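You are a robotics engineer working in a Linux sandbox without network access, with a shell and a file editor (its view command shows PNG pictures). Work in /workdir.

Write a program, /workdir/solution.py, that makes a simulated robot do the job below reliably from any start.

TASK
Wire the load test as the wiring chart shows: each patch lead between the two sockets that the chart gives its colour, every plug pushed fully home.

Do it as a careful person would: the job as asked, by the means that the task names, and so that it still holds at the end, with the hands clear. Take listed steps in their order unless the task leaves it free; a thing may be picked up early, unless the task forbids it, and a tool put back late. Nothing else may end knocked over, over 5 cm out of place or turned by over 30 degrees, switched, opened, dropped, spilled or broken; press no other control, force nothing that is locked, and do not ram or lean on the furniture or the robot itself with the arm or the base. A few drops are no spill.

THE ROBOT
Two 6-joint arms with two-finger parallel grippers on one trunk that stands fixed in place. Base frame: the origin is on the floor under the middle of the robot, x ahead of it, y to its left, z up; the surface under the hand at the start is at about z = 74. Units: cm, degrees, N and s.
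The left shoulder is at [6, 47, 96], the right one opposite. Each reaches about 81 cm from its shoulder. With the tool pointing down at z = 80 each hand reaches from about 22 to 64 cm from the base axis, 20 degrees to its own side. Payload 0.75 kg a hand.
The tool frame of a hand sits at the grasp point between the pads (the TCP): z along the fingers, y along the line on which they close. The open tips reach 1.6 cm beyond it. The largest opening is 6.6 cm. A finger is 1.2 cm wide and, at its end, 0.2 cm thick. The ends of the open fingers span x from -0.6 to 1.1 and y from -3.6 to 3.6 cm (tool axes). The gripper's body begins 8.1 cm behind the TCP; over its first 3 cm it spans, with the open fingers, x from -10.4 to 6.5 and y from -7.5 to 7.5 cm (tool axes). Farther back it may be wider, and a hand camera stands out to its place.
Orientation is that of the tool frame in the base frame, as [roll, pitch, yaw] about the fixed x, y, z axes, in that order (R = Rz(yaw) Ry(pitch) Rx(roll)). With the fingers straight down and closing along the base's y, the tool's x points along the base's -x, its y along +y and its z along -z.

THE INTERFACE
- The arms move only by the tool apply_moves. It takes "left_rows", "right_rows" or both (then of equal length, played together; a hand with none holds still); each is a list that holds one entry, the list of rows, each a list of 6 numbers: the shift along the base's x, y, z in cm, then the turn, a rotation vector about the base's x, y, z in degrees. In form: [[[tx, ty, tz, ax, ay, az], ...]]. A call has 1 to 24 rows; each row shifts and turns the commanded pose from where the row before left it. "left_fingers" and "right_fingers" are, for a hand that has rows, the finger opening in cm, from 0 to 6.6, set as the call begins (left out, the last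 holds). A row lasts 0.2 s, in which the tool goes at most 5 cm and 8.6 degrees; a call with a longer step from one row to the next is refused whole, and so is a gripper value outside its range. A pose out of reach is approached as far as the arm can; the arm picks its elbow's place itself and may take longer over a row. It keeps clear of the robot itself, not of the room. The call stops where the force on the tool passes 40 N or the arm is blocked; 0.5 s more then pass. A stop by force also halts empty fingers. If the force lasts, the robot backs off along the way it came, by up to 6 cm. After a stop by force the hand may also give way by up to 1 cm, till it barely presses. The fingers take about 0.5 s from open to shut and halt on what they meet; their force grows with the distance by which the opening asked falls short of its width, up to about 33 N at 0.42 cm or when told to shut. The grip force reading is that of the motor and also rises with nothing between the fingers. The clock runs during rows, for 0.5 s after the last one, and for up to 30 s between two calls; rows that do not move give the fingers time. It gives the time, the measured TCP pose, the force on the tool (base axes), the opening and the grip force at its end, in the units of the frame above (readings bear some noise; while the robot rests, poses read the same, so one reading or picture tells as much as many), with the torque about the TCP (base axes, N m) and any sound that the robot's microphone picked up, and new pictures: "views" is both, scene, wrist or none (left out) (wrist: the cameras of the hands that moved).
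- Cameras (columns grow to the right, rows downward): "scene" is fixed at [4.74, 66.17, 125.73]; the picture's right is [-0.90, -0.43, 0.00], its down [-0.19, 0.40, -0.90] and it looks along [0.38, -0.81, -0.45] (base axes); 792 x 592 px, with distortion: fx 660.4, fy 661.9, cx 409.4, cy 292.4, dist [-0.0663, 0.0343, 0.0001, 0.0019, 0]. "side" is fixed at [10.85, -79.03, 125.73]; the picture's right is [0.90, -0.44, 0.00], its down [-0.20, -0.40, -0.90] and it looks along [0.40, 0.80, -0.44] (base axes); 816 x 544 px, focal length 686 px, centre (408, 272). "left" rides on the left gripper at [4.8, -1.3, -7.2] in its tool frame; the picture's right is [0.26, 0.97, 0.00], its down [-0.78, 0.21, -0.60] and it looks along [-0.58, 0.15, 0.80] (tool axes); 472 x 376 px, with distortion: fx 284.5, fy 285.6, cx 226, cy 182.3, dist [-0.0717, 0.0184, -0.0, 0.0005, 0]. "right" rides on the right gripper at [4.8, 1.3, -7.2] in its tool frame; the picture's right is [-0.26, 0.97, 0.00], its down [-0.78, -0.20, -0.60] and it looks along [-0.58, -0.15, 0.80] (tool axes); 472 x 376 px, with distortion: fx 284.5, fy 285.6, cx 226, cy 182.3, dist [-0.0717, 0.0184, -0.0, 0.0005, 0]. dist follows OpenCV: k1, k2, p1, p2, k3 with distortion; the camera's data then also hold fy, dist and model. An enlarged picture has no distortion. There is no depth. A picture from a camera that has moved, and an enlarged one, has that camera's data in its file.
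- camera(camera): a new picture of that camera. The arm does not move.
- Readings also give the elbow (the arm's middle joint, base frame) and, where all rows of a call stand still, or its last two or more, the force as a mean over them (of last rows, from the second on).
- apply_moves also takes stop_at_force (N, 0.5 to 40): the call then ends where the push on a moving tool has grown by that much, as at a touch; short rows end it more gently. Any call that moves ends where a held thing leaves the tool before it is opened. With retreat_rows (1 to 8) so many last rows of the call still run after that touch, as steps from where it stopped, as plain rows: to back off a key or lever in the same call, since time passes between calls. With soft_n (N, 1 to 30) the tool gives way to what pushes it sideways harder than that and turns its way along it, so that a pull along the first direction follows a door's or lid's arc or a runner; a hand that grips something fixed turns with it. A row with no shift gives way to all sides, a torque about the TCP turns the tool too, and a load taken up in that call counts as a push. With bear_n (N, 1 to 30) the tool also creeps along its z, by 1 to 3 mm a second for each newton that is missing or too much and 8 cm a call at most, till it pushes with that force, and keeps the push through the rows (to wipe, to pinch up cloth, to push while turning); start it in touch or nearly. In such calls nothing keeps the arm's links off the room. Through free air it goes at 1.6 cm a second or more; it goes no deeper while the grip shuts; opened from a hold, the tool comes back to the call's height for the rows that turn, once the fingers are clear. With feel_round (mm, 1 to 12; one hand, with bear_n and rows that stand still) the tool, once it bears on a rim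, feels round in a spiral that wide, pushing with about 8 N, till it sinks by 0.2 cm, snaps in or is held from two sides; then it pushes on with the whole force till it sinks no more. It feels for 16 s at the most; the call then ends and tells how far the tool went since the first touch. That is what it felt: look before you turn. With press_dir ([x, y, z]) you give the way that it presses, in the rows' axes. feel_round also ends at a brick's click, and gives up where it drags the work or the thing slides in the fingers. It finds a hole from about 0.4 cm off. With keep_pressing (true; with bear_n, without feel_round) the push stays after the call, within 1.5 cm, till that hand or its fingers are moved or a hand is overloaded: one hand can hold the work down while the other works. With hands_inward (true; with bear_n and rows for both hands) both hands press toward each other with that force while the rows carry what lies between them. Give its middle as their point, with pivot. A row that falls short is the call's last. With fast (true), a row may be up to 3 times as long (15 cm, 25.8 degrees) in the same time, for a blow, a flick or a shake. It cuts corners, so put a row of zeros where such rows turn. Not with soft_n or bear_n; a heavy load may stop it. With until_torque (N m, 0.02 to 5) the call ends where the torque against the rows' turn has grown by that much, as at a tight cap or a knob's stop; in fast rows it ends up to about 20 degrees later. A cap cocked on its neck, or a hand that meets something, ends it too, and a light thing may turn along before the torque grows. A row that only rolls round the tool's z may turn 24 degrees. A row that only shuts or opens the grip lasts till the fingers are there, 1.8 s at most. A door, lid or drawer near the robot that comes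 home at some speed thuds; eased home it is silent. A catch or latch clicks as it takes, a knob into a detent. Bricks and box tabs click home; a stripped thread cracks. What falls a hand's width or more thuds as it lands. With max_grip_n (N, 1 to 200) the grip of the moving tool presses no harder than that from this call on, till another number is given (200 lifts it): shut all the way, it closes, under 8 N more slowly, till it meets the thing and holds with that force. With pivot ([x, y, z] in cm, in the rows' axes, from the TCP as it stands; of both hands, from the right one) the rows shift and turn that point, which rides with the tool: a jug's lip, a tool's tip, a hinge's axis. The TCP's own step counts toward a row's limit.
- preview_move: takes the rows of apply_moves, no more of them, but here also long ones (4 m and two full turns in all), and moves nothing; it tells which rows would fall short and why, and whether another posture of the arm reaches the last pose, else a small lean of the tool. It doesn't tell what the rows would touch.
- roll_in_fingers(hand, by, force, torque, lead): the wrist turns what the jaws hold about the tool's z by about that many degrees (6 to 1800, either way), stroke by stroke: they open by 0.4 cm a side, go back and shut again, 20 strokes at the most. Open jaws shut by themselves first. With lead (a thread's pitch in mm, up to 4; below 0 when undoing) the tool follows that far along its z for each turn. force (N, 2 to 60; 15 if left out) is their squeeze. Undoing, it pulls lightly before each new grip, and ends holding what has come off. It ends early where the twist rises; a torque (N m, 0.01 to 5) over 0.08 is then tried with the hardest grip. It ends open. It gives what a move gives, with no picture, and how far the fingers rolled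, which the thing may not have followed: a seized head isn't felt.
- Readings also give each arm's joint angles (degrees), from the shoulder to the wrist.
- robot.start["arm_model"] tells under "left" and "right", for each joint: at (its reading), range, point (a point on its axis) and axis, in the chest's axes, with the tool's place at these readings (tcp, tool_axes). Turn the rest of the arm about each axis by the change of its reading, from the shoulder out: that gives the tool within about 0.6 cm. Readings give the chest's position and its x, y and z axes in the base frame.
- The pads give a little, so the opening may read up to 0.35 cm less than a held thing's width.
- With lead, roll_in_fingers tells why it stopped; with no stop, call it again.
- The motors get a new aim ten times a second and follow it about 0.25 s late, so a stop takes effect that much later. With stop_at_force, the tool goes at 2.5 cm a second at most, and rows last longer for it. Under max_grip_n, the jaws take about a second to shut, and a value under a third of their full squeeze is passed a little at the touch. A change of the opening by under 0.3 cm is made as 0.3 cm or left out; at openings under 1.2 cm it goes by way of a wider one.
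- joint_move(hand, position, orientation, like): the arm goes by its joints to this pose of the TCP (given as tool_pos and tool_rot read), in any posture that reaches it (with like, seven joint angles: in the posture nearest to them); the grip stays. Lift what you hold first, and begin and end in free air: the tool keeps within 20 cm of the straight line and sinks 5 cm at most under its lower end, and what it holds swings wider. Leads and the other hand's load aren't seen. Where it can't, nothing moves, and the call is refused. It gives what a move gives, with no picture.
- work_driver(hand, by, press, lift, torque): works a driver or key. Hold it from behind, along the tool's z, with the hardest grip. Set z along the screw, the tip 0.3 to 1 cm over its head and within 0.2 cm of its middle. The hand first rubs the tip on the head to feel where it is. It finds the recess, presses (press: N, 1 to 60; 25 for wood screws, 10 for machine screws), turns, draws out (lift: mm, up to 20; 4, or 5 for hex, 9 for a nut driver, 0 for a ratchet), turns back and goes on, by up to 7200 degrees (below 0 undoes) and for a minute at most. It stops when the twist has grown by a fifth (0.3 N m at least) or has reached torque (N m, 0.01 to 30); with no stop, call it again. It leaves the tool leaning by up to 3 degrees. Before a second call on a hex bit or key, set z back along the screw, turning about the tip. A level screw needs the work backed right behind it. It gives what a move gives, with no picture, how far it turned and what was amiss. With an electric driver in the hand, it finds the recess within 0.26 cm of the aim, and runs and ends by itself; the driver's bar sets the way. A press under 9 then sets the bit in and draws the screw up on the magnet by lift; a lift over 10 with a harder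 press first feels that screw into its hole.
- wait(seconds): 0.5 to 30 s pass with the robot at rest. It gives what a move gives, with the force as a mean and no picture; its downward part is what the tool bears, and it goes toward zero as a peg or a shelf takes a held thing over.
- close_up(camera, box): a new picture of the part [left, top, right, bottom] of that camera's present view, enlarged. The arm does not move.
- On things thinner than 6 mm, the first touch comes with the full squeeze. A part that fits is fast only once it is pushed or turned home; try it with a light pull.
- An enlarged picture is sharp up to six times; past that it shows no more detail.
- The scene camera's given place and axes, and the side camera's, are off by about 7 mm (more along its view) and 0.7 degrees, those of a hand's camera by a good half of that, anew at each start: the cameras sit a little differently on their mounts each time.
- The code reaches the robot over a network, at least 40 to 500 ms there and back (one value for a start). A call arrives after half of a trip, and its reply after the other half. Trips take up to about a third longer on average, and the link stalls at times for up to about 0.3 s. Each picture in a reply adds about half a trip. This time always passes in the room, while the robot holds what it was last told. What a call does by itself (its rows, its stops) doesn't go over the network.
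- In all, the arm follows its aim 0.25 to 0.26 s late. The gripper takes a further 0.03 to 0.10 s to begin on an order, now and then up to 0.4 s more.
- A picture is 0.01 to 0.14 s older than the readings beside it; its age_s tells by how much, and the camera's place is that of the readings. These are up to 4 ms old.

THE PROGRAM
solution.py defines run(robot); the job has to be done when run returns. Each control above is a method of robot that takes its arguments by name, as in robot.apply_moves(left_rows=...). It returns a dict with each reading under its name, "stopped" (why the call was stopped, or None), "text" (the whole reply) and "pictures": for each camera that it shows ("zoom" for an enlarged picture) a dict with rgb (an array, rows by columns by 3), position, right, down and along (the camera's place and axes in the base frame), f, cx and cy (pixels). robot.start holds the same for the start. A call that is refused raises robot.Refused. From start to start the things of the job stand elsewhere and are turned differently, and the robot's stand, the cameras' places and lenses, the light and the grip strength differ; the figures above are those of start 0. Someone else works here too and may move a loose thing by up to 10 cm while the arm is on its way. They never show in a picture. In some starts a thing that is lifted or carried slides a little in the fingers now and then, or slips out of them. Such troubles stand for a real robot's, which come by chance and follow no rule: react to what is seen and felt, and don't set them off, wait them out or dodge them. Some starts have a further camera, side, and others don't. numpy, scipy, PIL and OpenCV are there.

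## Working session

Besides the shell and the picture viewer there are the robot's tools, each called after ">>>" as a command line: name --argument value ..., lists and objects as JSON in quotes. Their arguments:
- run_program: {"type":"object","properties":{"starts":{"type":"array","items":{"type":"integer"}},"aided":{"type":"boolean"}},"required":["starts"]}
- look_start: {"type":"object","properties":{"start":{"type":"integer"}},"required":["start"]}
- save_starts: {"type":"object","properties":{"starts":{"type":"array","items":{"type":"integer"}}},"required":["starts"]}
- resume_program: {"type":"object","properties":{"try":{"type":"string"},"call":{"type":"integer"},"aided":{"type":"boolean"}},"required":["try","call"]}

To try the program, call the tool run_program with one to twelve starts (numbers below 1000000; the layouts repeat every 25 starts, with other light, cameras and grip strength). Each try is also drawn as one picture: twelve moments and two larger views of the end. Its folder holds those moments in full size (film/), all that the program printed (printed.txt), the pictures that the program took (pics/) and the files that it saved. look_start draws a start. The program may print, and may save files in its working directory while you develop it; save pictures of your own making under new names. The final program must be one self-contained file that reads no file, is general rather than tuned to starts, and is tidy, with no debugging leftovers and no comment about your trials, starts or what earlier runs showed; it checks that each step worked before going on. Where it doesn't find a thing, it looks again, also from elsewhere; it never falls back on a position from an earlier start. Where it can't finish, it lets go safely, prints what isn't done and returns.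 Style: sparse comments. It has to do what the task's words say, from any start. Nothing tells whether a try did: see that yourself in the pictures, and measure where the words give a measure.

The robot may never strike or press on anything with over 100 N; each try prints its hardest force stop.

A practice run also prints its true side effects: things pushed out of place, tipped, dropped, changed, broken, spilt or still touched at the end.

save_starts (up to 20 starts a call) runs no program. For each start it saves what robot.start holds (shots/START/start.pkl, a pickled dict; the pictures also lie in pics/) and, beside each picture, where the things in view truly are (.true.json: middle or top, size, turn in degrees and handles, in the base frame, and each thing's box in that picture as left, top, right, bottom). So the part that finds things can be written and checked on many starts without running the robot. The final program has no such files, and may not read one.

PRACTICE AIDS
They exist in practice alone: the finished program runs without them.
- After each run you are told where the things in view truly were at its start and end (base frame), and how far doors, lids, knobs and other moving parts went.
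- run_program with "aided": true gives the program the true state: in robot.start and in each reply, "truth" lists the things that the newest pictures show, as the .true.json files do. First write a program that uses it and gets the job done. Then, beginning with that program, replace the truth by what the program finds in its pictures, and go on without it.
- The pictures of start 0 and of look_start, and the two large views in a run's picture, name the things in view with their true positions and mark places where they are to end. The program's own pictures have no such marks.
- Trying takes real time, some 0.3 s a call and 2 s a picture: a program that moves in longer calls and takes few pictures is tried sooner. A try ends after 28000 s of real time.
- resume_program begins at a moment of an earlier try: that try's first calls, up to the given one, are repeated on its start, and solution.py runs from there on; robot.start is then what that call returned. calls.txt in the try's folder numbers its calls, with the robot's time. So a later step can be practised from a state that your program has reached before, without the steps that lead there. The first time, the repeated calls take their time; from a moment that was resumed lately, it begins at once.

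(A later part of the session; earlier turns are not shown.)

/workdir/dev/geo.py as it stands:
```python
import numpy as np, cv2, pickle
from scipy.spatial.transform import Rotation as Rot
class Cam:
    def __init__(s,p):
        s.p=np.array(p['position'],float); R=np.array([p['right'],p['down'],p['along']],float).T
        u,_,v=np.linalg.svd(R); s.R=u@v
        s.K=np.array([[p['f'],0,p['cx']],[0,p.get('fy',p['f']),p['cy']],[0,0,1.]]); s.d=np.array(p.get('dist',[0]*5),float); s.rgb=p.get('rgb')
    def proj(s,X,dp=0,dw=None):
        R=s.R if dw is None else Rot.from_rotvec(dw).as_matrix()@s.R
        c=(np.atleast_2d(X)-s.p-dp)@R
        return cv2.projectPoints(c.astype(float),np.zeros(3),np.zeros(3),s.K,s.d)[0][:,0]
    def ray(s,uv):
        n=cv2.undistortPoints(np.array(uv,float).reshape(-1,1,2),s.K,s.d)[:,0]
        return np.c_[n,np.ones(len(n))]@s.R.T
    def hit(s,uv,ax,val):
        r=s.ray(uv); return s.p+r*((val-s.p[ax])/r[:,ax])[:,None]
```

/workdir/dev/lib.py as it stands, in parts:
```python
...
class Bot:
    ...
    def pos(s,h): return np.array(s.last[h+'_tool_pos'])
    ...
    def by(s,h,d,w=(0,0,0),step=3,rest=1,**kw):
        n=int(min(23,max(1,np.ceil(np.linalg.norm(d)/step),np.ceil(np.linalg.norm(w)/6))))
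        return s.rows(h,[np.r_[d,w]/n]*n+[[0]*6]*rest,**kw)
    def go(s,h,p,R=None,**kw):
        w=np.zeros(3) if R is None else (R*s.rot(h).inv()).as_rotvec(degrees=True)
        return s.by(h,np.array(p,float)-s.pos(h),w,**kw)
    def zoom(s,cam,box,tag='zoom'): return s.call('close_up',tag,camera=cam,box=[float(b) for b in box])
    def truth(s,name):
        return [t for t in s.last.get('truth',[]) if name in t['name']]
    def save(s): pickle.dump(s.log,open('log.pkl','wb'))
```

View /workdir/v/a.png

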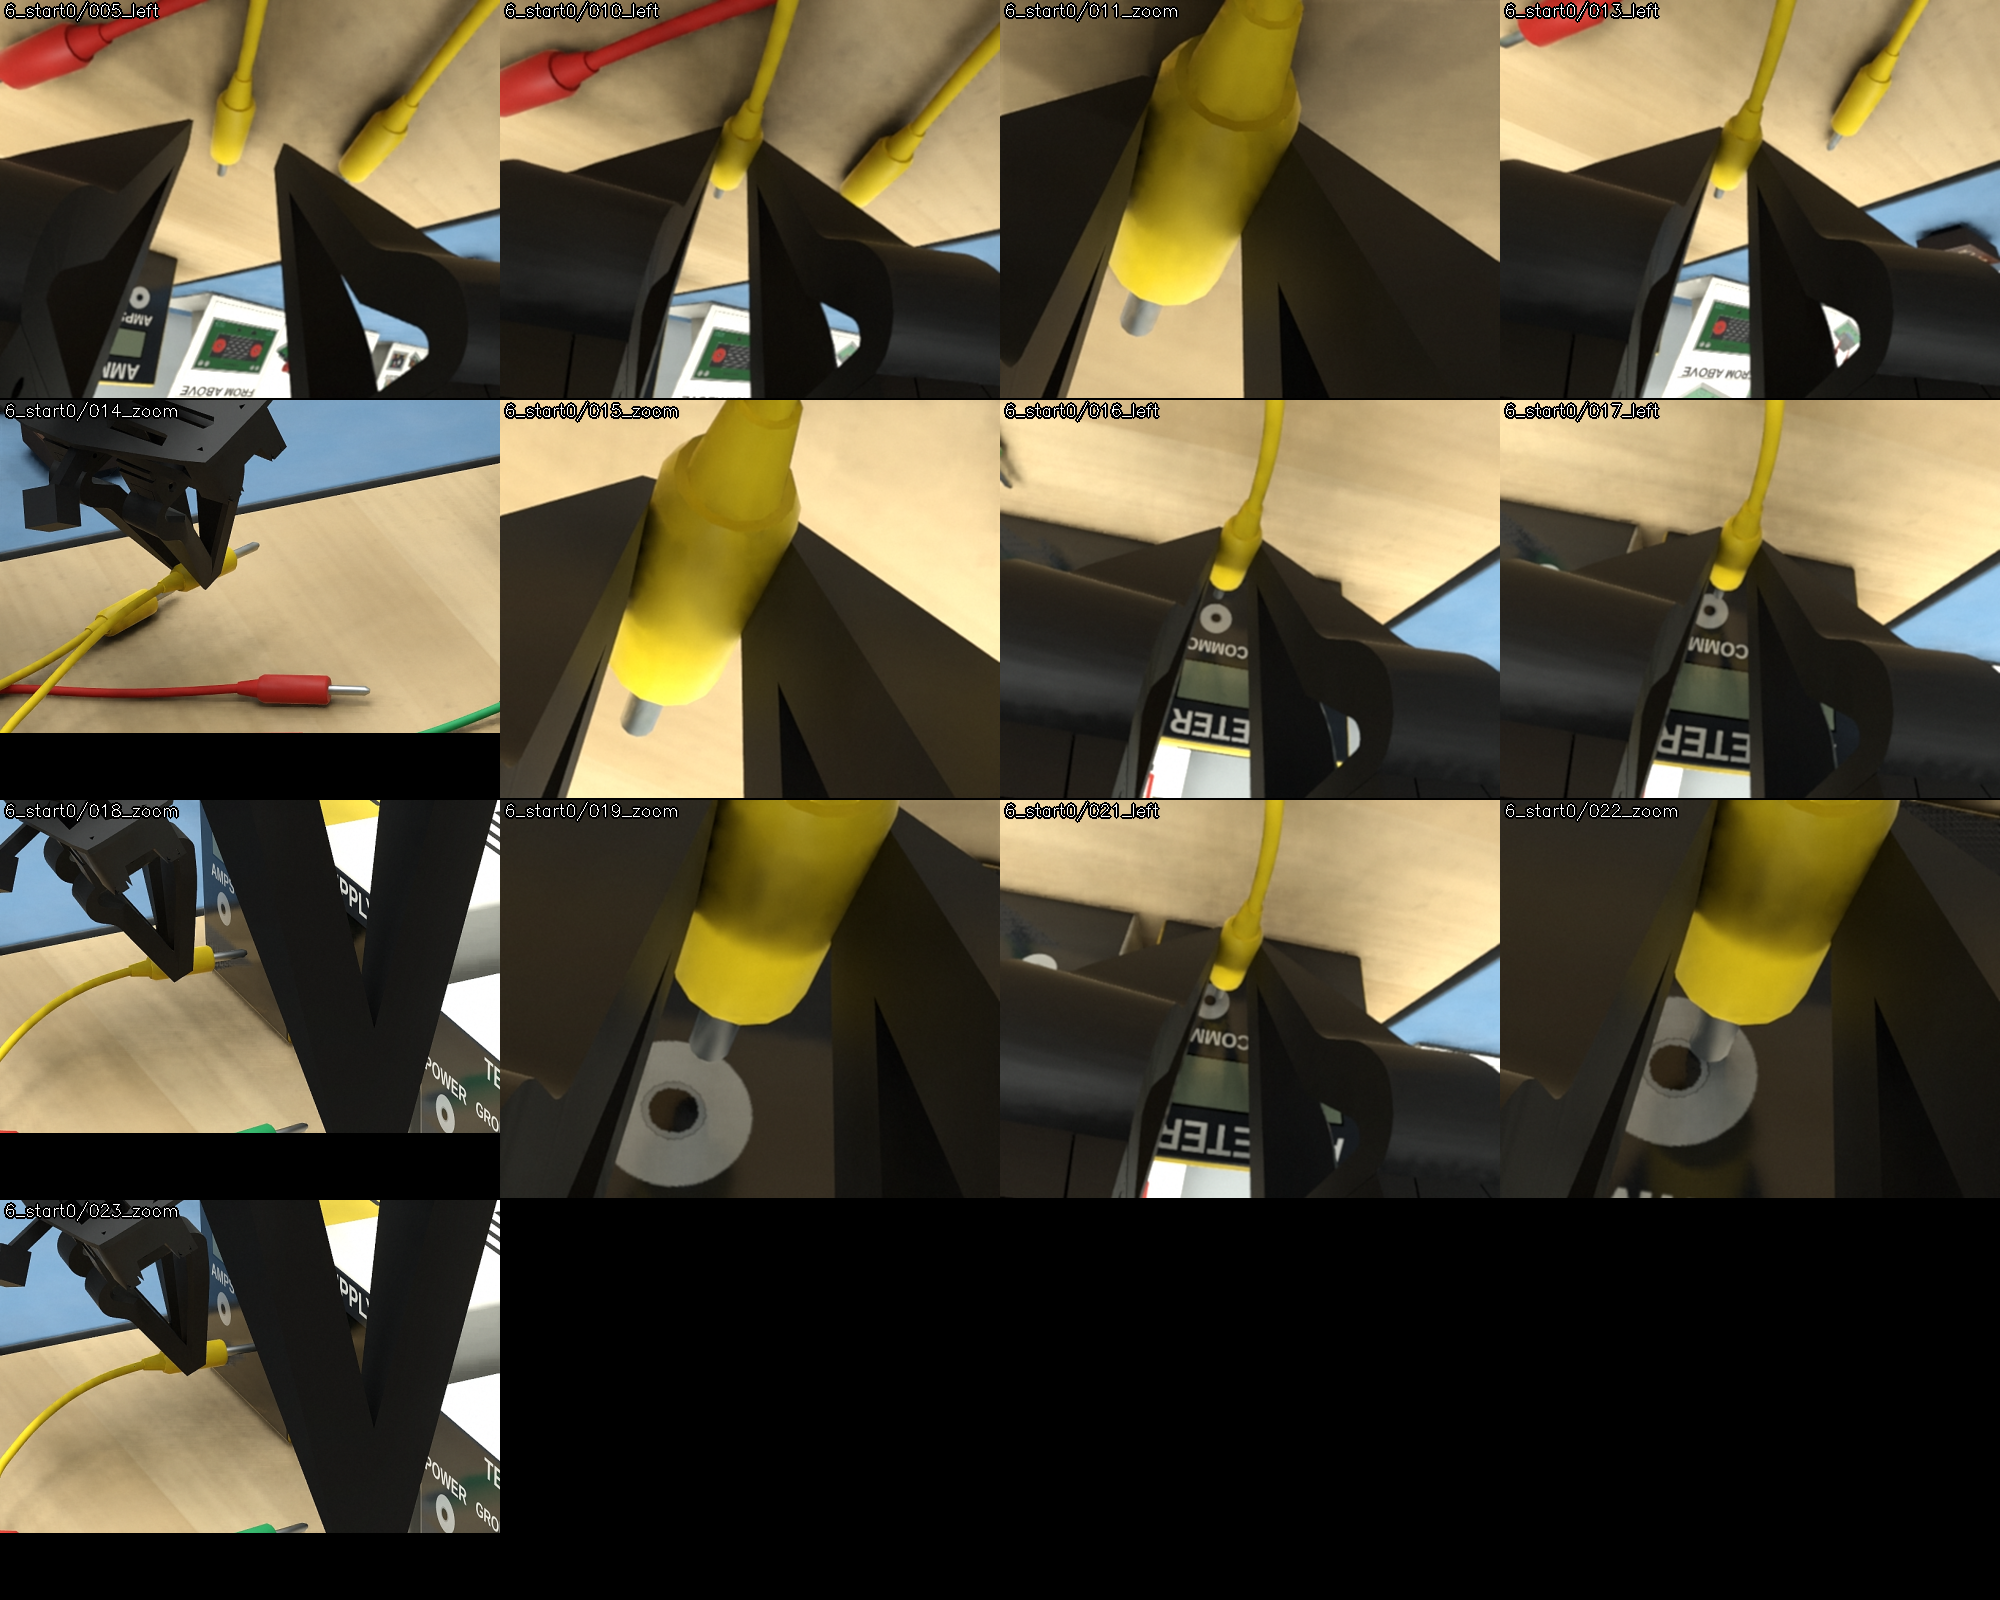

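```bash
cd /workdir; cat > solution.py <<'E'
import sys; sys.path.insert(0,'/workdir/dev')
from lib import *
from geo import Cam
def run(robot):
    b=Bot(robot); h='left'
    def tr():
        print('    ',[(t['centre'],t['yaw'],t['tilt']) for t in b.truth('yellow patch plug')])
    try:
        b.by(h,[0,-.3,0],[0,0,4],rest=2,views='wrist'); tr()
        b.zoom(h,[160,130,270,218])
        for i in range(10):
            r=b.by(h,[.35,0,0],step=.2,rest=3,views='wrist'); tr()
            if i in(1,2,3): b.zoom(h,[160,130,270,218])
            if r[h+'_mean force'][0]<-26: break
        b.zoom(h,[160,130,270,218])
        print(r['text'])
    finally: b.save()
E
```

```text
(no output)
```

>>> resume_program --try "runs/006_start0" --call 17 --aided true

```text
start 0: the program ran to its end; ended at 41 s after 16 calls; force stops 0; side effects: rg yellow lead b is still touched; picture: runs/007_start0/film.png
truly, at the start (base frame, cm): yellow patch lead middle [24.7, 12.9, 74.5]; yellow patch plug middle [32.5, 20.7, 74.6], turned -57.0 degrees; yellow patch plug middle [35.3, 16.7, 74.6], turned -60.0 degrees; red patch lead middle [26.1, 13.2, 74.2]; red patch plug middle [36.9, 10.1, 74.6], turned -119.0 degrees; red patch plug middle [34.5, 6.0, 74.6], turned -116.0 degrees; green patch lead middle [35.1, 3.1, 74.3]; green patch plug middle [46.5, 5.6, 74.6], turned -84.0 degrees; green patch plug middle [45.4, 1.4, 74.6], turned -88.0 degrees; black patch lead middle [37.3, -6.7, 74.3]; black patch plug middle [48.5, -7.6, 74.6], turned -105.0 degrees; black patch plug middle [47.1, -12.2, 74.6], turned -108.0 degrees; blue patch lead middle [32.9, -30.1, 74.3]; blue patch plug middle [43.7, -27.4, 74.6], turned -89.0 degrees; blue patch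 plug middle [43.9, -32.2, 74.6], turned -89.0 degrees; mains adapter box middle [39.1, -37.5, 76.0], turned -6.0 degrees
truly, at the end (base frame, cm): yellow patch lead middle [35.8, 15.2, 74.7]; yellow patch plug middle [33.6, 27.7, 74.6], turned -10.0 degrees; yellow patch plug middle [49.5, 16.4, 76.1], turned -97.0 degrees; red patch lead middle [26.1, 13.2, 74.3]; red patch plug middle [36.9, 10.1, 74.6], turned -119.0 degrees; red patch plug middle [34.5, 6.0, 74.6], turned -116.0 degrees; green patch lead middle [35.1, 3.1, 74.3]; green patch plug middle [46.5, 5.6, 74.6], turned -84.0 degrees; green patch plug middle [45.4, 1.4, 74.6], turned -88.0 degrees; black patch lead middle [37.3, -6.7, 74.3]; black patch plug middle [48.5, -7.6, 74.6], turned -105.0 degrees; black patch plug middle [47.1, -12.2, 74.6], turned -108.0 degrees; blue patch lead middle [32.9, -30.1, 74.3]; blue patch plug middle [43.7, -27.4, 74.6], turned -89.0 degrees; blue patch plug middle [43.9, -32.2, 74.6], turned -89.0 degrees; burnt power module middle [34.1, 39.0, 74.9], turned -84.0 degrees
truly, parts that move: shipping carton left bottom flap turns from 90 (shut) to 0 (open) degrees: 0 at the start, 0 to 0 on the way, 0 at the end
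9] w 1.04 33.2 None t 26.8 real 3.5 
     [([33.5, 27.7, 74.6], -12.0, 90), ([49.3, 16.9, 77.5], -89.0, 89)]
5 zoom close_up real 1.5
6  left [48.16 16.84 78.64] [179.5, 23.9, -176.7] F [-16.08, 7.21, 4.21] w 1.04 32.6 None t 28.6 real 3.5 
     [([33.5, 27.7, 74.6], -12.0, 90), ([49.3, 16.8, 77.4], -89.0, 88)]
7 zoom close_up real 1.3
8  left [48.19 16.73 78.37] [179.3, 23.6, -176.9] F [-19.03, 8.29, 5.04] w 1.06 33.0 None t 30.5 real 3.4 
     [([33.5, 27.7, 74.6], -11.0, 90), ([49.3, 16.7, 77.2], -89.0, 91)]
9 zoom close_up real 0.9
10  left [48.22 16.64 78.23] [178.9, 23.1, -177.1] F [-22.21, 9.45, 5.25] w 1.06 32.6 None t 32.3 real 3.8 
     [([33.6, 27.7, 74.6], -11.0, 90), ([49.3, 16.6, 77.1], -90.0, 92)]
11  left [48.26 16.56 77.96] [178.6, 22.7, -177.2] F [-23.78, 10.92, 4.17] w 1.06 33.2 None t 34.0 real 4.2 
     [([33.6, 27.7, 74.6], -10.0, 90), ([49.3, 16.6, 76.9], -90.0, 96)]
12  left [48.35 16.5  77.73] [178.4, 22.3, -177.4] F [-24.68, 11.36, 3.22] w 1.06 33.1 None t 35.7 real 3.7 
     [([33.6, 27.7, 74.6], -10.0, 90), ([49.3, 16.5, 76.7], -92.0, 99)]
13  left [48.52 16.46 77.34] [178.1, 22.0, -177.7] F [-25.04, 11.55, 0.92] w 1.06 33.1 None t 37.3 real 4.1 
     [([33.6, 27.7, 74.6], -10.0, 90), ([49.4, 16.5, 76.4], -95.0, 107)]
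14  left [48.67 16.47 77.07] [177.8, 21.5, -177.7] F [-25.68, 11.84, -0.55] w 1.06 32.7 None t 39.0 real 4.5 
     [([33.6, 27.7, 74.6], -10.0, 90), ([49.4, 16.4, 76.3], -96.0, 112)]
15  left [48.77 16.44 76.94] [177.7, 21.4, -177.7] F [-26.65, 12.22, -0.36] w 1.06 32.6 None t 40.7 real 3.6 
     [([33.6, 27.7, 74.6], -10.0, 90), ([49.5, 16.4, 76.1], -97.0, 115)]
16 zoom close_up real 1.1
time: 40.7
left_tool_pos: [48.77, 16.44, 76.94]
left_tool_rot: [177.7, 21.4, -177.7]
left_ft_force: [-26.7, 11.2, -0.5]
left_mean force: [-26.65, 12.22, -0.36]
left_wrist_torque: [-0.14, -0.04, 0.09]
left_width: 1.06
left_grasp_force: 32.6
left_joint angles: [41.7, 41.5, 0.0, 87.7, -26.1, 39.6, 63.0]
left_elbow: [24.2, 30.82, 114.5]
right_tool_pos: [25.01, -54.95, 110.26]
right_tool_rot: [179.7, -0.8, -179.9]
right_ft_force: [-0.6, 1.0, -0.2]
right_mean force: [-0.47, 0.0, 0.02]
right_wrist_torque: [0.02, 0.02, 0.0]
right_width: 6.6
right_grasp_force: 0.2
right_joint angles: [-22.7, -27.7, 0.0, 108.3, 0.0, 100.3, -22.9]
right_elbow: [-2.01, -43.67, 125.3]
left joints allow a turn about the tool's z of: [230.0, -110.0]
chest position: [-0.02, 0.02, 96.0]
chest axes: [[1.0, 0.0, 0.0003], [0.0, 1.0, -0.0001], [-0.0003, 0.0001, 1.0]]
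```

```bash
cd /workdir; head -8 runs/007_start0/printed.txt; R=runs/007_start0/pics; python3 dev/mont.py v/a.png 3 500x400 $(ls $R/*zoom.png | tail -5)
```

```text
1  left [48.11 17.16 78.98] [179.8, 25.1, -176.8] F [-6.38, 4.41, 2.59] w 1.04 33.2 None t 23.2 real 3.1 
     [([33.5, 27.7, 74.6], -12.0, 90), ([49.3, 17.1, 77.7], -90.0, 89)]
2 zoom close_up real 1.4
3  left [48.12 17.05 78.87] [179.8, 24.6, -176.4] F [-9.45, 5.5, 2.19] w 1.04 33.4 None t 25.1 real 3.5 
     [([33.5, 27.7, 74.6], -12.0, 90), ([49.3, 17.0, 77.6], -90.0, 89)]
4  left [48.15 16.93 78.74] [179.6, 24.3, -176.4] F [-12.93, 6.67, 3.59] w 1.04 33.2 None t 26.8 real 3.5 
     [([33.5, 27.7, 74.6], -12.0, 90), ([49.3, 16.9, 77.5], -89.0, 89)]
5 zoom close_up real 1.5
```

View /workdir/v/a.png

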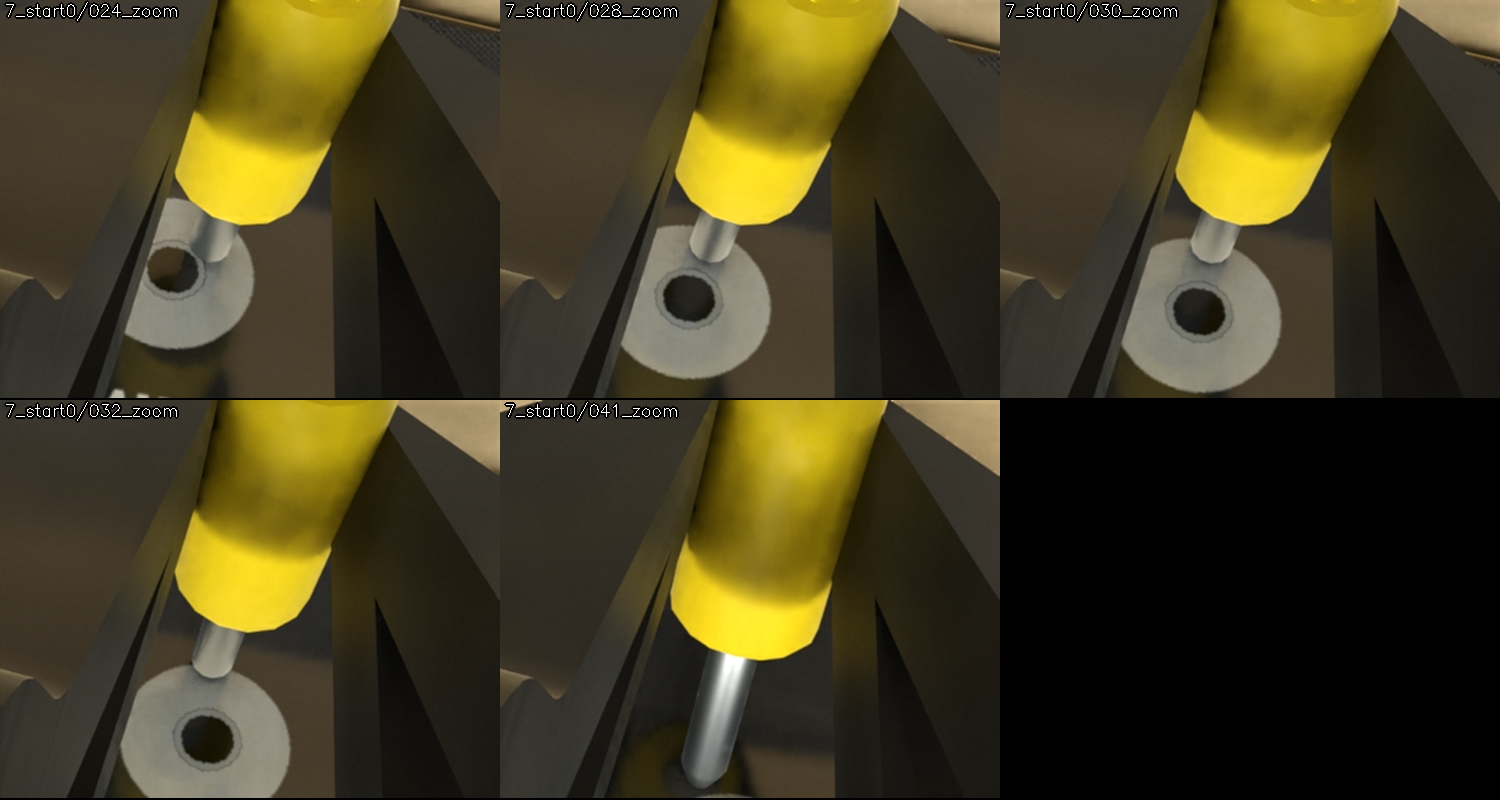

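```bash
cd /workdir; cat > solution.py <<'E'
import sys; sys.path.insert(0,'/workdir/dev')
from lib import *
from geo import Cam
def run(robot):
    b=Bot(robot); h='left'
    def tr():
        print('    ',[(t['centre'],t['yaw'],t['tilt']) for t in b.truth('yellow patch plug')][-1:])
    try:
        p=b.pos(h)
        b.by(h,[-2.5,0,0],[0,0,4],rest=2)
        b.by(h,[1.5,-.45,.25],rest=2)
        b.go(h,p+[-.45,-.4,.2],rest=2)
        b.go(h,p+[-.3,-.4,.2],rest=2,views='wrist'); tr()
        b.zoom(h,[160,130,270,218])
        for i in range(12):
            r=b.by(h,[.35,0,0],step=.2,rest=3,views='wrist'); tr()
            if i in(0,1,3,5): b.zoom(h,[160,130,270,218])
            if r[h+'_mean force'][0]<-28: break
        b.zoom(h,[160,130,270,218])
    finally: b.save()
E
```

```text
(no output)
```

>>> resume_program --try "runs/006_start0" --call 17 --aided true

```text
start 0: the program ran to its end; ended at 43 s after 19 calls; force stops 0; side effects: rg yellow lead b is still touched; picture: runs/008_start0/film.png
truly, at the start (base frame, cm): yellow patch lead middle [24.7, 12.9, 74.5]; yellow patch plug middle [32.5, 20.7, 74.6], turned -57.0 degrees; yellow patch plug middle [35.3, 16.7, 74.6], turned -60.0 degrees; red patch lead middle [26.1, 13.2, 74.2]; red patch plug middle [36.9, 10.1, 74.6], turned -119.0 degrees; red patch plug middle [34.5, 6.0, 74.6], turned -116.0 degrees; green patch lead middle [35.1, 3.1, 74.3]; green patch plug middle [46.5, 5.6, 74.6], turned -84.0 degrees; green patch plug middle [45.4, 1.4, 74.6], turned -88.0 degrees; black patch lead middle [37.3, -6.7, 74.3]; black patch plug middle [48.5, -7.6, 74.6], turned -105.0 degrees; black patch plug middle [47.1, -12.2, 74.6], turned -108.0 degrees; blue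 patch lead middle [32.9, -30.1, 74.3]; blue patch plug middle [43.7, -27.4, 74.6], turned -89.0 degrees; blue patch plug middle [43.9, -32.2, 74.6], turned -89.0 degrees; mains adapter box middle [39.1, -37.5, 76.0], turned -6.0 degrees
truly, at the end (base frame, cm): yellow patch lead middle [36.4, 15.2, 75.5]; yellow patch plug middle [33.5, 27.8, 74.6], turned -9.0 degrees; yellow patch plug middle [50.3, 16.8, 77.9], turned -89.0 degrees; red patch lead middle [26.1, 13.2, 74.3]; red patch plug middle [36.9, 10.1, 74.6], turned -119.0 degrees; red patch plug middle [34.5, 6.0, 74.6], turned -116.0 degrees; green patch lead middle [35.1, 3.1, 74.3]; green patch plug middle [46.5, 5.6, 74.6], turned -84.0 degrees; green patch plug middle [45.4, 1.4, 74.6], turned -88.0 degrees; black patch lead middle [37.3, -6.7, 74.3]; black patch plug middle [48.5, -7.6, 74.6], turned -105.0 degrees; black patch plug middle [47.1, -12.2, 74.6], turned -108.0 degrees; blue patch lead middle [32.9, -30.1, 74.3]; blue patch plug middle [43.7, -27.4, 74.6], turned -89.0 degrees; blue patch plug middle [43.9, -32.2, 74.6], turned -89.0 degrees; burnt power module middle [34.1, 39.0, 74.9], turned -84.0 degrees
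1  left [46.18 17.72 78.3 ] [179.4, 25.0, -176.6] F [5.25, -3.87, -3.67] w 1.04 33.2 None t 23.2 real 2.6 
2  left [47.35 17.   79.34] [179.8, 25.1, -176.5] F [-4.78, 3.9, 1.62] w 1.04 32.8 None t 24.4 real 2.5 
3  left [47.57 16.91 79.19] [179.8, 25.1, -176.5] F [-5.17, 3.98, 1.86] w 1.04 33.0 None t 25.6 real 2.0 
4  left [47.82 17.05 79.27] [179.8, 25.0, -176.5] F [-5.29, 3.82, 1.52] w 1.04 32.8 None t 26.9 real 3.1 
     [([49.0, 17.0, 78.0], -90.0, 89)]
5 zoom close_up real 1.5
6  left [48.12 17.01 79.22] [179.8, 25.0, -176.5] F [-5.59, 3.98, 1.34] w 1.04 32.7 None t 28.8 real 3.7 
     [([49.3, 17.0, 78.0], -90.0, 89)]
7 zoom close_up real 1.0
8  left [48.45 16.85 79.27] [179.8, 25.0, -176.6] F [-5.67, 3.75, 1.6] w 1.04 33.1 None t 30.6 real 3.9 
     [([49.6, 16.8, 78.0], -90.0, 89)]
9 zoom close_up real 1.1
10  left [48.58 16.85 79.25] [179.6, 24.8, -176.6] F [-9.61, 6.02, 4.28] w 1.04 32.9 None t 32.5 real 3.5 
     [([49.7, 16.8, 78.0], -90.0, 89)]
11  left [48.71 16.81 79.2 ] [179.4, 24.5, -176.6] F [-11.95, 6.92, 4.5] w 1.04 32.9 None t 34.2 real 4.5 
     [([49.9, 16.8, 78.0], -89.0, 90)]
12 zoom close_up real 0.9
13  left [49.14 16.81 79.13] [179.4, 24.5, -176.7] F [-11.69, 6.62, 4.49] w 1.06 33.2 None t 36.1 real 3.0 
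     [([50.3, 16.8, 77.9], -89.0, 91)]
14  left [49.19 16.79 79.13] [179.1, 24.2, -176.8] F [-16.16, 9.19, 7.37] w 1.06 32.7 None t 37.7 real 2.5 
     [([50.3, 16.8, 77.9], -89.0, 91)]
15 zoom close_up real 1.0
16  left [49.21 16.78 79.1 ] [178.9, 23.9, -176.8] F [-20.3, 11.42, 10.16] w 1.06 32.9 None t 39.6 real 2.4 
     [([50.3, 16.8, 77.9], -89.0, 92)]
17  left [49.27 16.76 79.04] [178.6, 23.6, -176.8] F [-24.38, 13.66, 13.03] w 1.06 32.7 None t 41.3 real 2.5 
     [([50.3, 16.8, 77.9], -89.0, 93)]
18  left [49.3  16.75 79.  ] [178.3, 23.1, -177.0] F [-29.33, 16.15, 16.06] w 1.06 33.3 None t 42.9 real 2.4 
     [([50.3, 16.8, 77.9], -89.0, 93)]
19 zoom close_up real 1.0
```

```bash
cd /workdir; D=$(ls -d runs/* | tail -1); cat $D/printed.txt; python3 dev/mont.py v/a.png 3 500x400 $(ls $D/pics/*zoom.png | tail -6)
```

```text
1  left [46.18 17.72 78.3 ] [179.4, 25.0, -176.6] F [5.25, -3.87, -3.67] w 1.04 33.2 None t 23.2 real 2.6 
2  left [47.35 17.   79.34] [179.8, 25.1, -176.5] F [-4.78, 3.9, 1.62] w 1.04 32.8 None t 24.4 real 2.5 
3  left [47.57 16.91 79.19] [179.8, 25.1, -176.5] F [-5.17, 3.98, 1.86] w 1.04 33.0 None t 25.6 real 2.0 
4  left [47.82 17.05 79.27] [179.8, 25.0, -176.5] F [-5.29, 3.82, 1.52] w 1.04 32.8 None t 26.9 real 3.1 
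     [([49.0, 17.0, 78.0], -90.0, 89)]
5 zoom close_up real 1.5
6  left [48.12 17.01 79.22] [179.8, 25.0, -176.5] F [-5.59, 3.98, 1.34] w 1.04 32.7 None t 28.8 real 3.7 
     [([49.3, 17.0, 78.0], -90.0, 89)]
7 zoom close_up real 1.0
8  left [48.45 16.85 79.27] [179.8, 25.0, -176.6] F [-5.67, 3.75, 1.6] w 1.04 33.1 None t 30.6 real 3.9 
     [([49.6, 16.8, 78.0], -90.0, 89)]
9 zoom close_up real 1.1
10  left [48.58 16.85 79.25] [179.6, 24.8, -176.6] F [-9.61, 6.02, 4.28] w 1.04 32.9 None t 32.5 real 3.5 
     [([49.7, 16.8, 78.0], -90.0, 89)]
11  left [48.71 16.81 79.2 ] [179.4, 24.5, -176.6] F [-11.95, 6.92, 4.5] w 1.04 32.9 None t 34.2 real 4.5 
     [([49.9, 16.8, 78.0], -89.0, 90)]
12 zoom close_up real 0.9
13  left [49.14 16.81 79.13] [179.4, 24.5, -176.7] F [-11.69, 6.62, 4.49] w 1.06 33.2 None t 36.1 real 3.0 
     [([50.3, 16.8, 77.9], -89.0, 91)]
14  left [49.19 16.79 79.13] [179.1, 24.2, -176.8] F [-16.16, 9.19, 7.37] w 1.06 32.7 None t 37.7 real 2.5 
     [([50.3, 16.8, 77.9], -89.0, 91)]
15 zoom close_up real 1.0
16  left [49.21 16.78 79.1 ] [178.9, 23.9, -176.8] F [-20.3, 11.42, 10.16] w 1.06 32.9 None t 39.6 real 2.4 
     [([50.3, 16.8, 77.9], -89.0, 92)]
17  left [49.27 16.76 79.04] [178.6, 23.6, -176.8] F [-24.38, 13.66, 13.03] w 1.06 32.7 None t 41.3 real 2.5 
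     [([50.3, 16.8, 77.9], -89.0, 93)]
18  left [49.3  16.75 79.  ] [178.3, 23.1, -177.0] F [-29.33, 16.15, 16.06] w 1.06 33.3 None t 42.9 real 2.4 
     [([50.3, 16.8, 77.9], -89.0, 93)]
19 zoom close_up real 1.0
```

View /workdir/v/a.png

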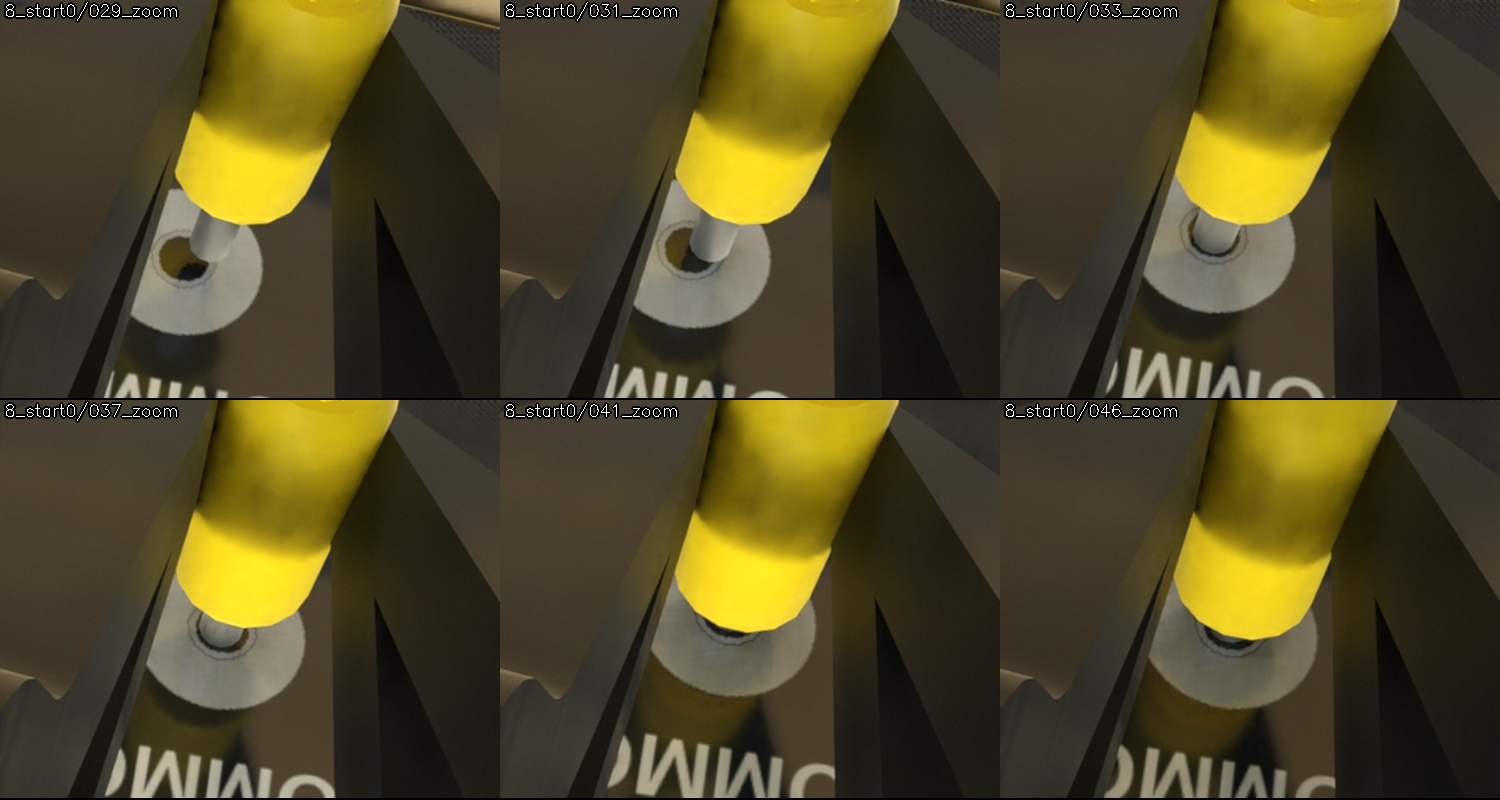

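```bash
cd /workdir; cat runs/008_start0/calls.txt | tail -22; cat > dev/kin.py <<'E'
import numpy as np
from scipy.spatial.transform import Rotation as Rot
IDX=[0,1,3,4,5,6]
class Kin:
    def __init__(s,start,h):
        m=start['arm_model'][h]; o=np.array([0,0,96.])
        s.q0=np.radians(m['at'])[IDX]; s.lim=np.radians(m['range'])[IDX]
        s.P=np.array(m['point'])[IDX]+o; s.A=np.array(m['axis'])[IDX]; s.A/=np.linalg.norm(s.A,axis=1)[:,None]
        s.tcp=np.array(m['tcp'])+o; s.R0=Rot.from_matrix(np.array(m['tool_axes']).T).as_matrix()
    def fk(s,q):
        R=np.eye(3); t=np.zeros(3); P=[];A=[]
        for p,a,d in zip(s.P,s.A,q-s.q0):
            P.append(R@p+t); A.append(R@a)
            K=np.array([[0,-a[2],a[1]],[a[2],0,-a[0]],[-a[1],a[0],0]]); Q=np.eye(3)+np.sin(d)*K+(1-np.cos(d))*K@K
            t=R@(p-Q@p)+t; R=R@Q
        x=R@s.tcp+t; P=np.array(P);A=np.array(A)
        return x,R@s.R0,np.vstack([np.cross(A,x-P).T,A.T])
    def ik(s,p,R,q):
        q=np.array(q,float)
        for i in range(30):
            x,Q,J=s.fk(q); e=np.r_[p-x,Rot.from_matrix(R@Q.T).as_rotvec()]
            if np.abs(e).max()<1e-7: break
            q+=np.linalg.solve(J,e)
        return q
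E
python3 - <<'E'
import sys; sys.path.insert(0,'dev')
from kin import *
import pickle
np.set_printoptions(precision=3,suppress=True,linewidth=170)
st=pickle.load(open('shots/0/start.pkl','rb')); h='left'; k=Kin(st,h)
for run,first in (('007',1),('008',5)):
  L=[r for t,r in pickle.load(open(f'runs/{run}_start0/log.pkl','rb')) if 'left_tool_pos' in r]
  for n,r in enumerate(L):
    q=np.radians(r[h+'_joint angles'])[IDX]; x,R,J=k.fk(q)
    F=np.array(r.get(h+'_mean force',r[h+'_ft_force'])); T=np.array(r[h+'_wrist_torque'])
    tau=J[:3].T@F/100+J[3:].T@T
    p=np.array(r[h+'_tool_pos']); Rm=Rot.from_euler('xyz',r[h+'_tool_rot'],degrees=True).as_matrix()
    qm=k.ik(p,Rm,q)
    if n==first: p0,R0=p,Rm
    if n>=first: d=np.degrees(qm-k.ik(p0+[.35*(n-first),0,0],R0,q))
    else: d=''
    print(n,x-p,'tau',tau,'dq',d)
E
```

```text
15 20.6 s close_up
16 20.8 s close_up
17 21.9 s apply_moves
18 23.2 s apply_moves
19 24.4 s apply_moves
20 25.6 s apply_moves
21 26.9 s apply_moves
22 27.1 s close_up
23 28.8 s apply_moves
24 29.0 s close_up
25 30.6 s apply_moves
26 30.8 s close_up
27 32.5 s apply_moves
28 34.2 s apply_moves
29 34.4 s close_up
30 36.1 s apply_moves
31 37.7 s apply_moves
32 37.9 s close_up
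33 39.6 s apply_moves
34 41.3 s apply_moves
35 42.9 s apply_moves
36 43.1 s close_up
0 [ 0.003 -0.015  0.032] tau [ 0.722 -0.239  2.025  0.379  1.025  0.026] dq 
1 [-0.04  -0.009 -0.035] tau [ 0.089 -0.098  2.072  0.294  1.108  0.002] dq [0. 0. 0. 0. 0. 0.]
2 [-0.012 -0.004 -0.028] tau [0.515 0.618 3.304 0.521 1.601 0.019] dq [0.298 0.007 0.078 0.554 0.384 0.209]
3 [ 0.005  0.007 -0.026] tau [1.045 0.485 4.161 0.772 2.061 0.054] dq [0.651 0.051 0.207 0.678 0.672 0.481]
4 [ 0.026 -0.021 -0.009] tau [1.741 0.622 4.971 1.054 2.406 0.099] dq [ 0.895 -0.06   0.536  1.083  0.712  0.168]
5 [-0.003  0.02   0.005] tau [2.179 0.735 5.831 1.271 2.829 0.116] dq [1.208 0.11  0.76  1.104 0.72  0.37 ]
6 [0.017 0.014 0.001] tau [2.658 1.225 6.96  1.489 3.376 0.106] dq [1.505 0.207 0.741 1.49  1.264 0.169]
7 [ 0.064 -0.025  0.06 ] tau [2.443 2.206 8.061 1.681 3.861 0.193] dq [1.79  0.425 0.836 1.609 1.506 0.331]
8 [-0.025 -0.027 -0.016] tau [2.576 2.994 8.756 1.817 4.092 0.166] dq [1.973 0.574 0.964 1.851 1.617 0.199]
9 [-0.041  0.047 -0.048] tau [2.589 4.37  9.582 1.958 4.237 0.167] dq [2.119 0.991 0.978 1.813 1.594 0.202]
10 [-0.054  0.002 -0.041] tau [ 2.704  5.307 10.215  2.064  4.378  0.135] dq [2.211 1.271 0.906 2.122 1.947 0.093]
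11 [-0.    -0.048  0.032] tau [ 2.84   5.398 10.501  2.108  4.539  0.135] dq [2.426 1.209 1.303 1.906 1.87  0.553]
0 [ 0.003 -0.015  0.032] tau [ 0.722 -0.239  2.025  0.379  1.025  0.026] dq 
1 [0.024 0.039 0.02 ] tau [ 0.041  0.581 -1.6   -0.179 -1.07   0.017] dq 
2 [-0.012  0.011  0.003] tau [-0.159  0.147  1.802  0.19   0.967 -0.004] dq 
3 [ 0.021 -0.016  0.045] tau [-0.109  0.049  1.819  0.226  0.988  0.032] dq 
4 [ 0.024  0.021 -0.012] tau [-0.045  0.209  1.898  0.262  0.987  0.051] dq 
5 [ 0.016 -0.015  0.002] tau [-0.02   0.37   2.08   0.302  1.047  0.045] dq [0. 0. 0. 0. 0. 0.]
6 [ 0.014  0.03  -0.01 ] tau [0.105 0.25  1.99  0.312 1.029 0.03 ] dq [ 0.153  0.059 -0.24   0.112  0.177 -0.097]
7 [-0.043 -0.018 -0.022] tau [ 0.278 -0.481  2.771  0.425  1.649  0.08 ] dq [ 0.34  -0.054 -0.038  0.182  0.434  0.043]
8 [-0.028 -0.047 -0.019] tau [ 0.58  -0.188  3.577  0.616  2.03   0.097] dq [ 0.534 -0.078  0.027  0.423  0.776  0.038]
9 [ 0.011 -0.033  0.024] tau [ 0.657 -0.296  3.372  0.54   1.913  0.048] dq [ 0.453  0.076 -0.106  0.441  0.692 -0.133]
10 [-0.024 -0.021 -0.061] tau [ 0.838 -0.937  4.394  0.766  2.7    0.11 ] dq [ 0.708 -0.097  0.135  0.585  1.091 -0.087]
11 [ 0.044  0.036 -0.025] tau [ 1.098 -1.54   5.339  0.943  3.473  0.1  ] dq [ 0.957 -0.302  0.515  0.697  1.342  0.102]
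12 [ 0.014 -0.014  0.038] tau [ 1.363 -2.281  6.153  1.063  4.19   0.099] dq [ 1.21  -0.381  0.721  0.759  1.729  0.319]
13 [-0.013 -0.049  0.022] tau [ 1.746 -2.897  7.279  1.354  5.086  0.145] dq [ 1.398 -0.524  0.941  1.177  2.15  -0.002]
```

```bash
cd /workdir; cat > solution.py <<'E'
import sys; sys.path.insert(0,'/workdir/dev')
from lib import *
from kin import *
def run(robot):
    b=Bot(robot); h='left'
    k=Kin(pickle.load(open('/workdir/shots/0/start.pkl','rb')),h)
    KJ=np.degrees([1.22,4.6,5.5,.95,1.85,.5])
    def tr():
        print('    ',[(t['centre'],t['yaw'],t['tilt']) for t in b.truth('yellow patch plug')][-1:],b.last[h+'_wrist_torque'],b.last.get('sound'))
    def give(F,lever):
        x,R,J=k.fk(np.radians(b.last[h+'_joint angles'])[IDX])
        F=np.array(F,float); T=np.cross(lever,F)/100
        d=J@((J[:3].T@F/100+J[3:].T@T)/KJ); return d[:3],np.degrees(d[3:])
    try:
        d,w=give([0,2.8,3],[1,0,-1.3]); print(d,w)
        b.by(h,d,w,rest=3,views='wrist'); tr()
        for i in range(8):
            d,w=give([4,0,0],[1,0,-1.3]); print(d,w)
            r=b.by(h,d,w,step=.2,rest=3,views='wrist'); tr()
            if i%2: b.zoom(h,[160,130,270,218])
            if r[h+'_mean force'][0]<-32: break
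        b.zoom(h,[160,130,270,218])
    finally: b.save()
E
```

```text
(no output)
```

>>> resume_program --try "runs/008_start0" --call 30 --aided true

```text
start 0: the program ran to its end; ended at 53 s after 11 calls; force stops 0; side effects: rg yellow lead b is still touched; picture: runs/009_start0/film.png
truly, at the start (base frame, cm): yellow patch lead middle [24.7, 12.9, 74.5]; yellow patch plug middle [32.5, 20.7, 74.6], turned -57.0 degrees; yellow patch plug middle [35.3, 16.7, 74.6], turned -60.0 degrees; red patch lead middle [26.1, 13.2, 74.2]; red patch plug middle [36.9, 10.1, 74.6], turned -119.0 degrees; red patch plug middle [34.5, 6.0, 74.6], turned -116.0 degrees; green patch lead middle [35.1, 3.1, 74.3]; green patch plug middle [46.5, 5.6, 74.6], turned -84.0 degrees; green patch plug middle [45.4, 1.4, 74.6], turned -88.0 degrees; black patch lead middle [37.3, -6.7, 74.3]; black patch plug middle [48.5, -7.6, 74.6], turned -105.0 degrees; black patch plug middle [47.1, -12.2, 74.6], turned -108.0 degrees; blue patch lead middle [32.9, -30.1, 74.3]; blue patch plug middle [43.7, -27.4, 74.6], turned -89.0 degrees; blue patch plug middle [43.9, -32.2, 74.6], turned -89.0 degrees; mains adapter box middle [39.1, -37.5, 76.0], turned -6.0 degrees
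truly, at the end (base frame, cm): yellow patch lead middle [36.9, 15.3, 75.6]; yellow patch plug middle [33.5, 27.9, 74.6], turned -6.0 degrees; yellow patch plug middle [51.0, 16.8, 78.0], turned -90.0 degrees; red patch lead middle [26.1, 13.2, 74.3]; red patch plug middle [36.9, 10.1, 74.6], turned -119.0 degrees; red patch plug middle [34.5, 6.0, 74.6], turned -116.0 degrees; green patch lead middle [35.1, 3.1, 74.3]; green patch plug middle [46.5, 5.6, 74.6], turned -84.0 degrees; green patch plug middle [45.4, 1.4, 74.6], turned -88.0 degrees; black patch lead middle [37.3, -6.7, 74.3]; black patch plug middle [48.5, -7.6, 74.6], turned -105.0 degrees; black patch plug middle [47.1, -12.2, 74.6], turned -108.0 degrees; blue patch lead middle [32.9, -30.1, 74.3]; blue patch plug middle [43.7, -27.4, 74.6], turned -89.0 degrees; blue patch plug middle [43.9, -32.2, 74.6], turned -89.0 degrees; burnt power module middle [34.1, 39.0, 74.9], turned -84.0 degrees
[0.63 0.8  0.28] [ 0.17 -0.3   0.92]
1  left [49.21 16.8  79.13] [179.2, 24.4, -176.7] F [-12.01, 3.87, 2.96] w 1.06 33.4 None t 37.6 real 2.8 
     [([50.3, 16.8, 78.0], -89.0, 91)] [0.06, 0.15, 0.03] None
[0.75 0.62 0.26] [-0.11 -0.57  0.64]
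2  left [49.33 16.82 79.11] [179.5, 24.5, -176.3] F [-13.07, 0.83, 2.59] w 1.04 33.2 None t 40.0 real 4.0 
     [([50.4, 16.8, 78.0], -89.0, 91)] [-0.11, 0.18, 0.02] None
[0.75 0.62 0.26] [-0.12 -0.56  0.64]
3  left [49.38 16.84 79.09] [179.4, 24.5, -176.8] F [-16.46, -0.32, 4.69] w 1.04 33.2 None t 42.5 real 3.5 
     [([50.5, 16.8, 77.9], -90.0, 92)] [0.19, 0.14, 0.12] None
4 zoom close_up real 0.9
[0.75 0.62 0.26] [-0.12 -0.56  0.64]
5  left [49.46 16.84 79.11] [179.4, 24.5, -176.7] F [-24.82, 4.76, 3.18] w 1.04 32.5 None t 45.2 real 4.0 
     [([50.5, 16.8, 78.0], -90.0, 92)] [-0.07, 0.1, -0.07] None
[0.75 0.62 0.26] [-0.12 -0.57  0.64]
6  left [49.84 16.87 79.13] [179.7, 25.0, -176.9] F [-23.09, 1.5, 1.06] w 1.04 32.8 None t 47.7 real 3.7 {'heard': 'snap'}
     [([50.9, 16.8, 78.0], -91.0, 91)] [-0.11, 0.15, -0.16] None
7 zoom close_up real 0.8
[0.75 0.62 0.26] [-0.12 -0.56  0.64]
8  left [49.86 16.85 79.13] [179.6, 24.8, -176.7] F [-29.67, 3.23, 2.75] w 1.04 33.2 None t 50.4 real 4.1 
     [([50.9, 16.8, 78.0], -90.0, 91)] [-0.07, 0.16, -0.15] None
[0.75 0.63 0.27] [-0.12 -0.57  0.65]
9  left [49.89 16.84 79.13] [179.5, 24.6, -176.5] F [-37.16, 5.15, 4.89] w 1.04 32.6 None t 52.8 real 3.3 
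     [([51.0, 16.8, 78.0], -90.0, 91)] [-0.16, 0.27, -0.19] None
10 zoom close_up real 1.2
11 zoom close_up real 1.1
```

```bash
cd /workdir; D=$(ls -d runs/* | tail -1); python3 dev/mont.py v/a.png 3 500x400 $(ls $D/pics/*zoom.png | tail -5)
```

```text
(no output)
```

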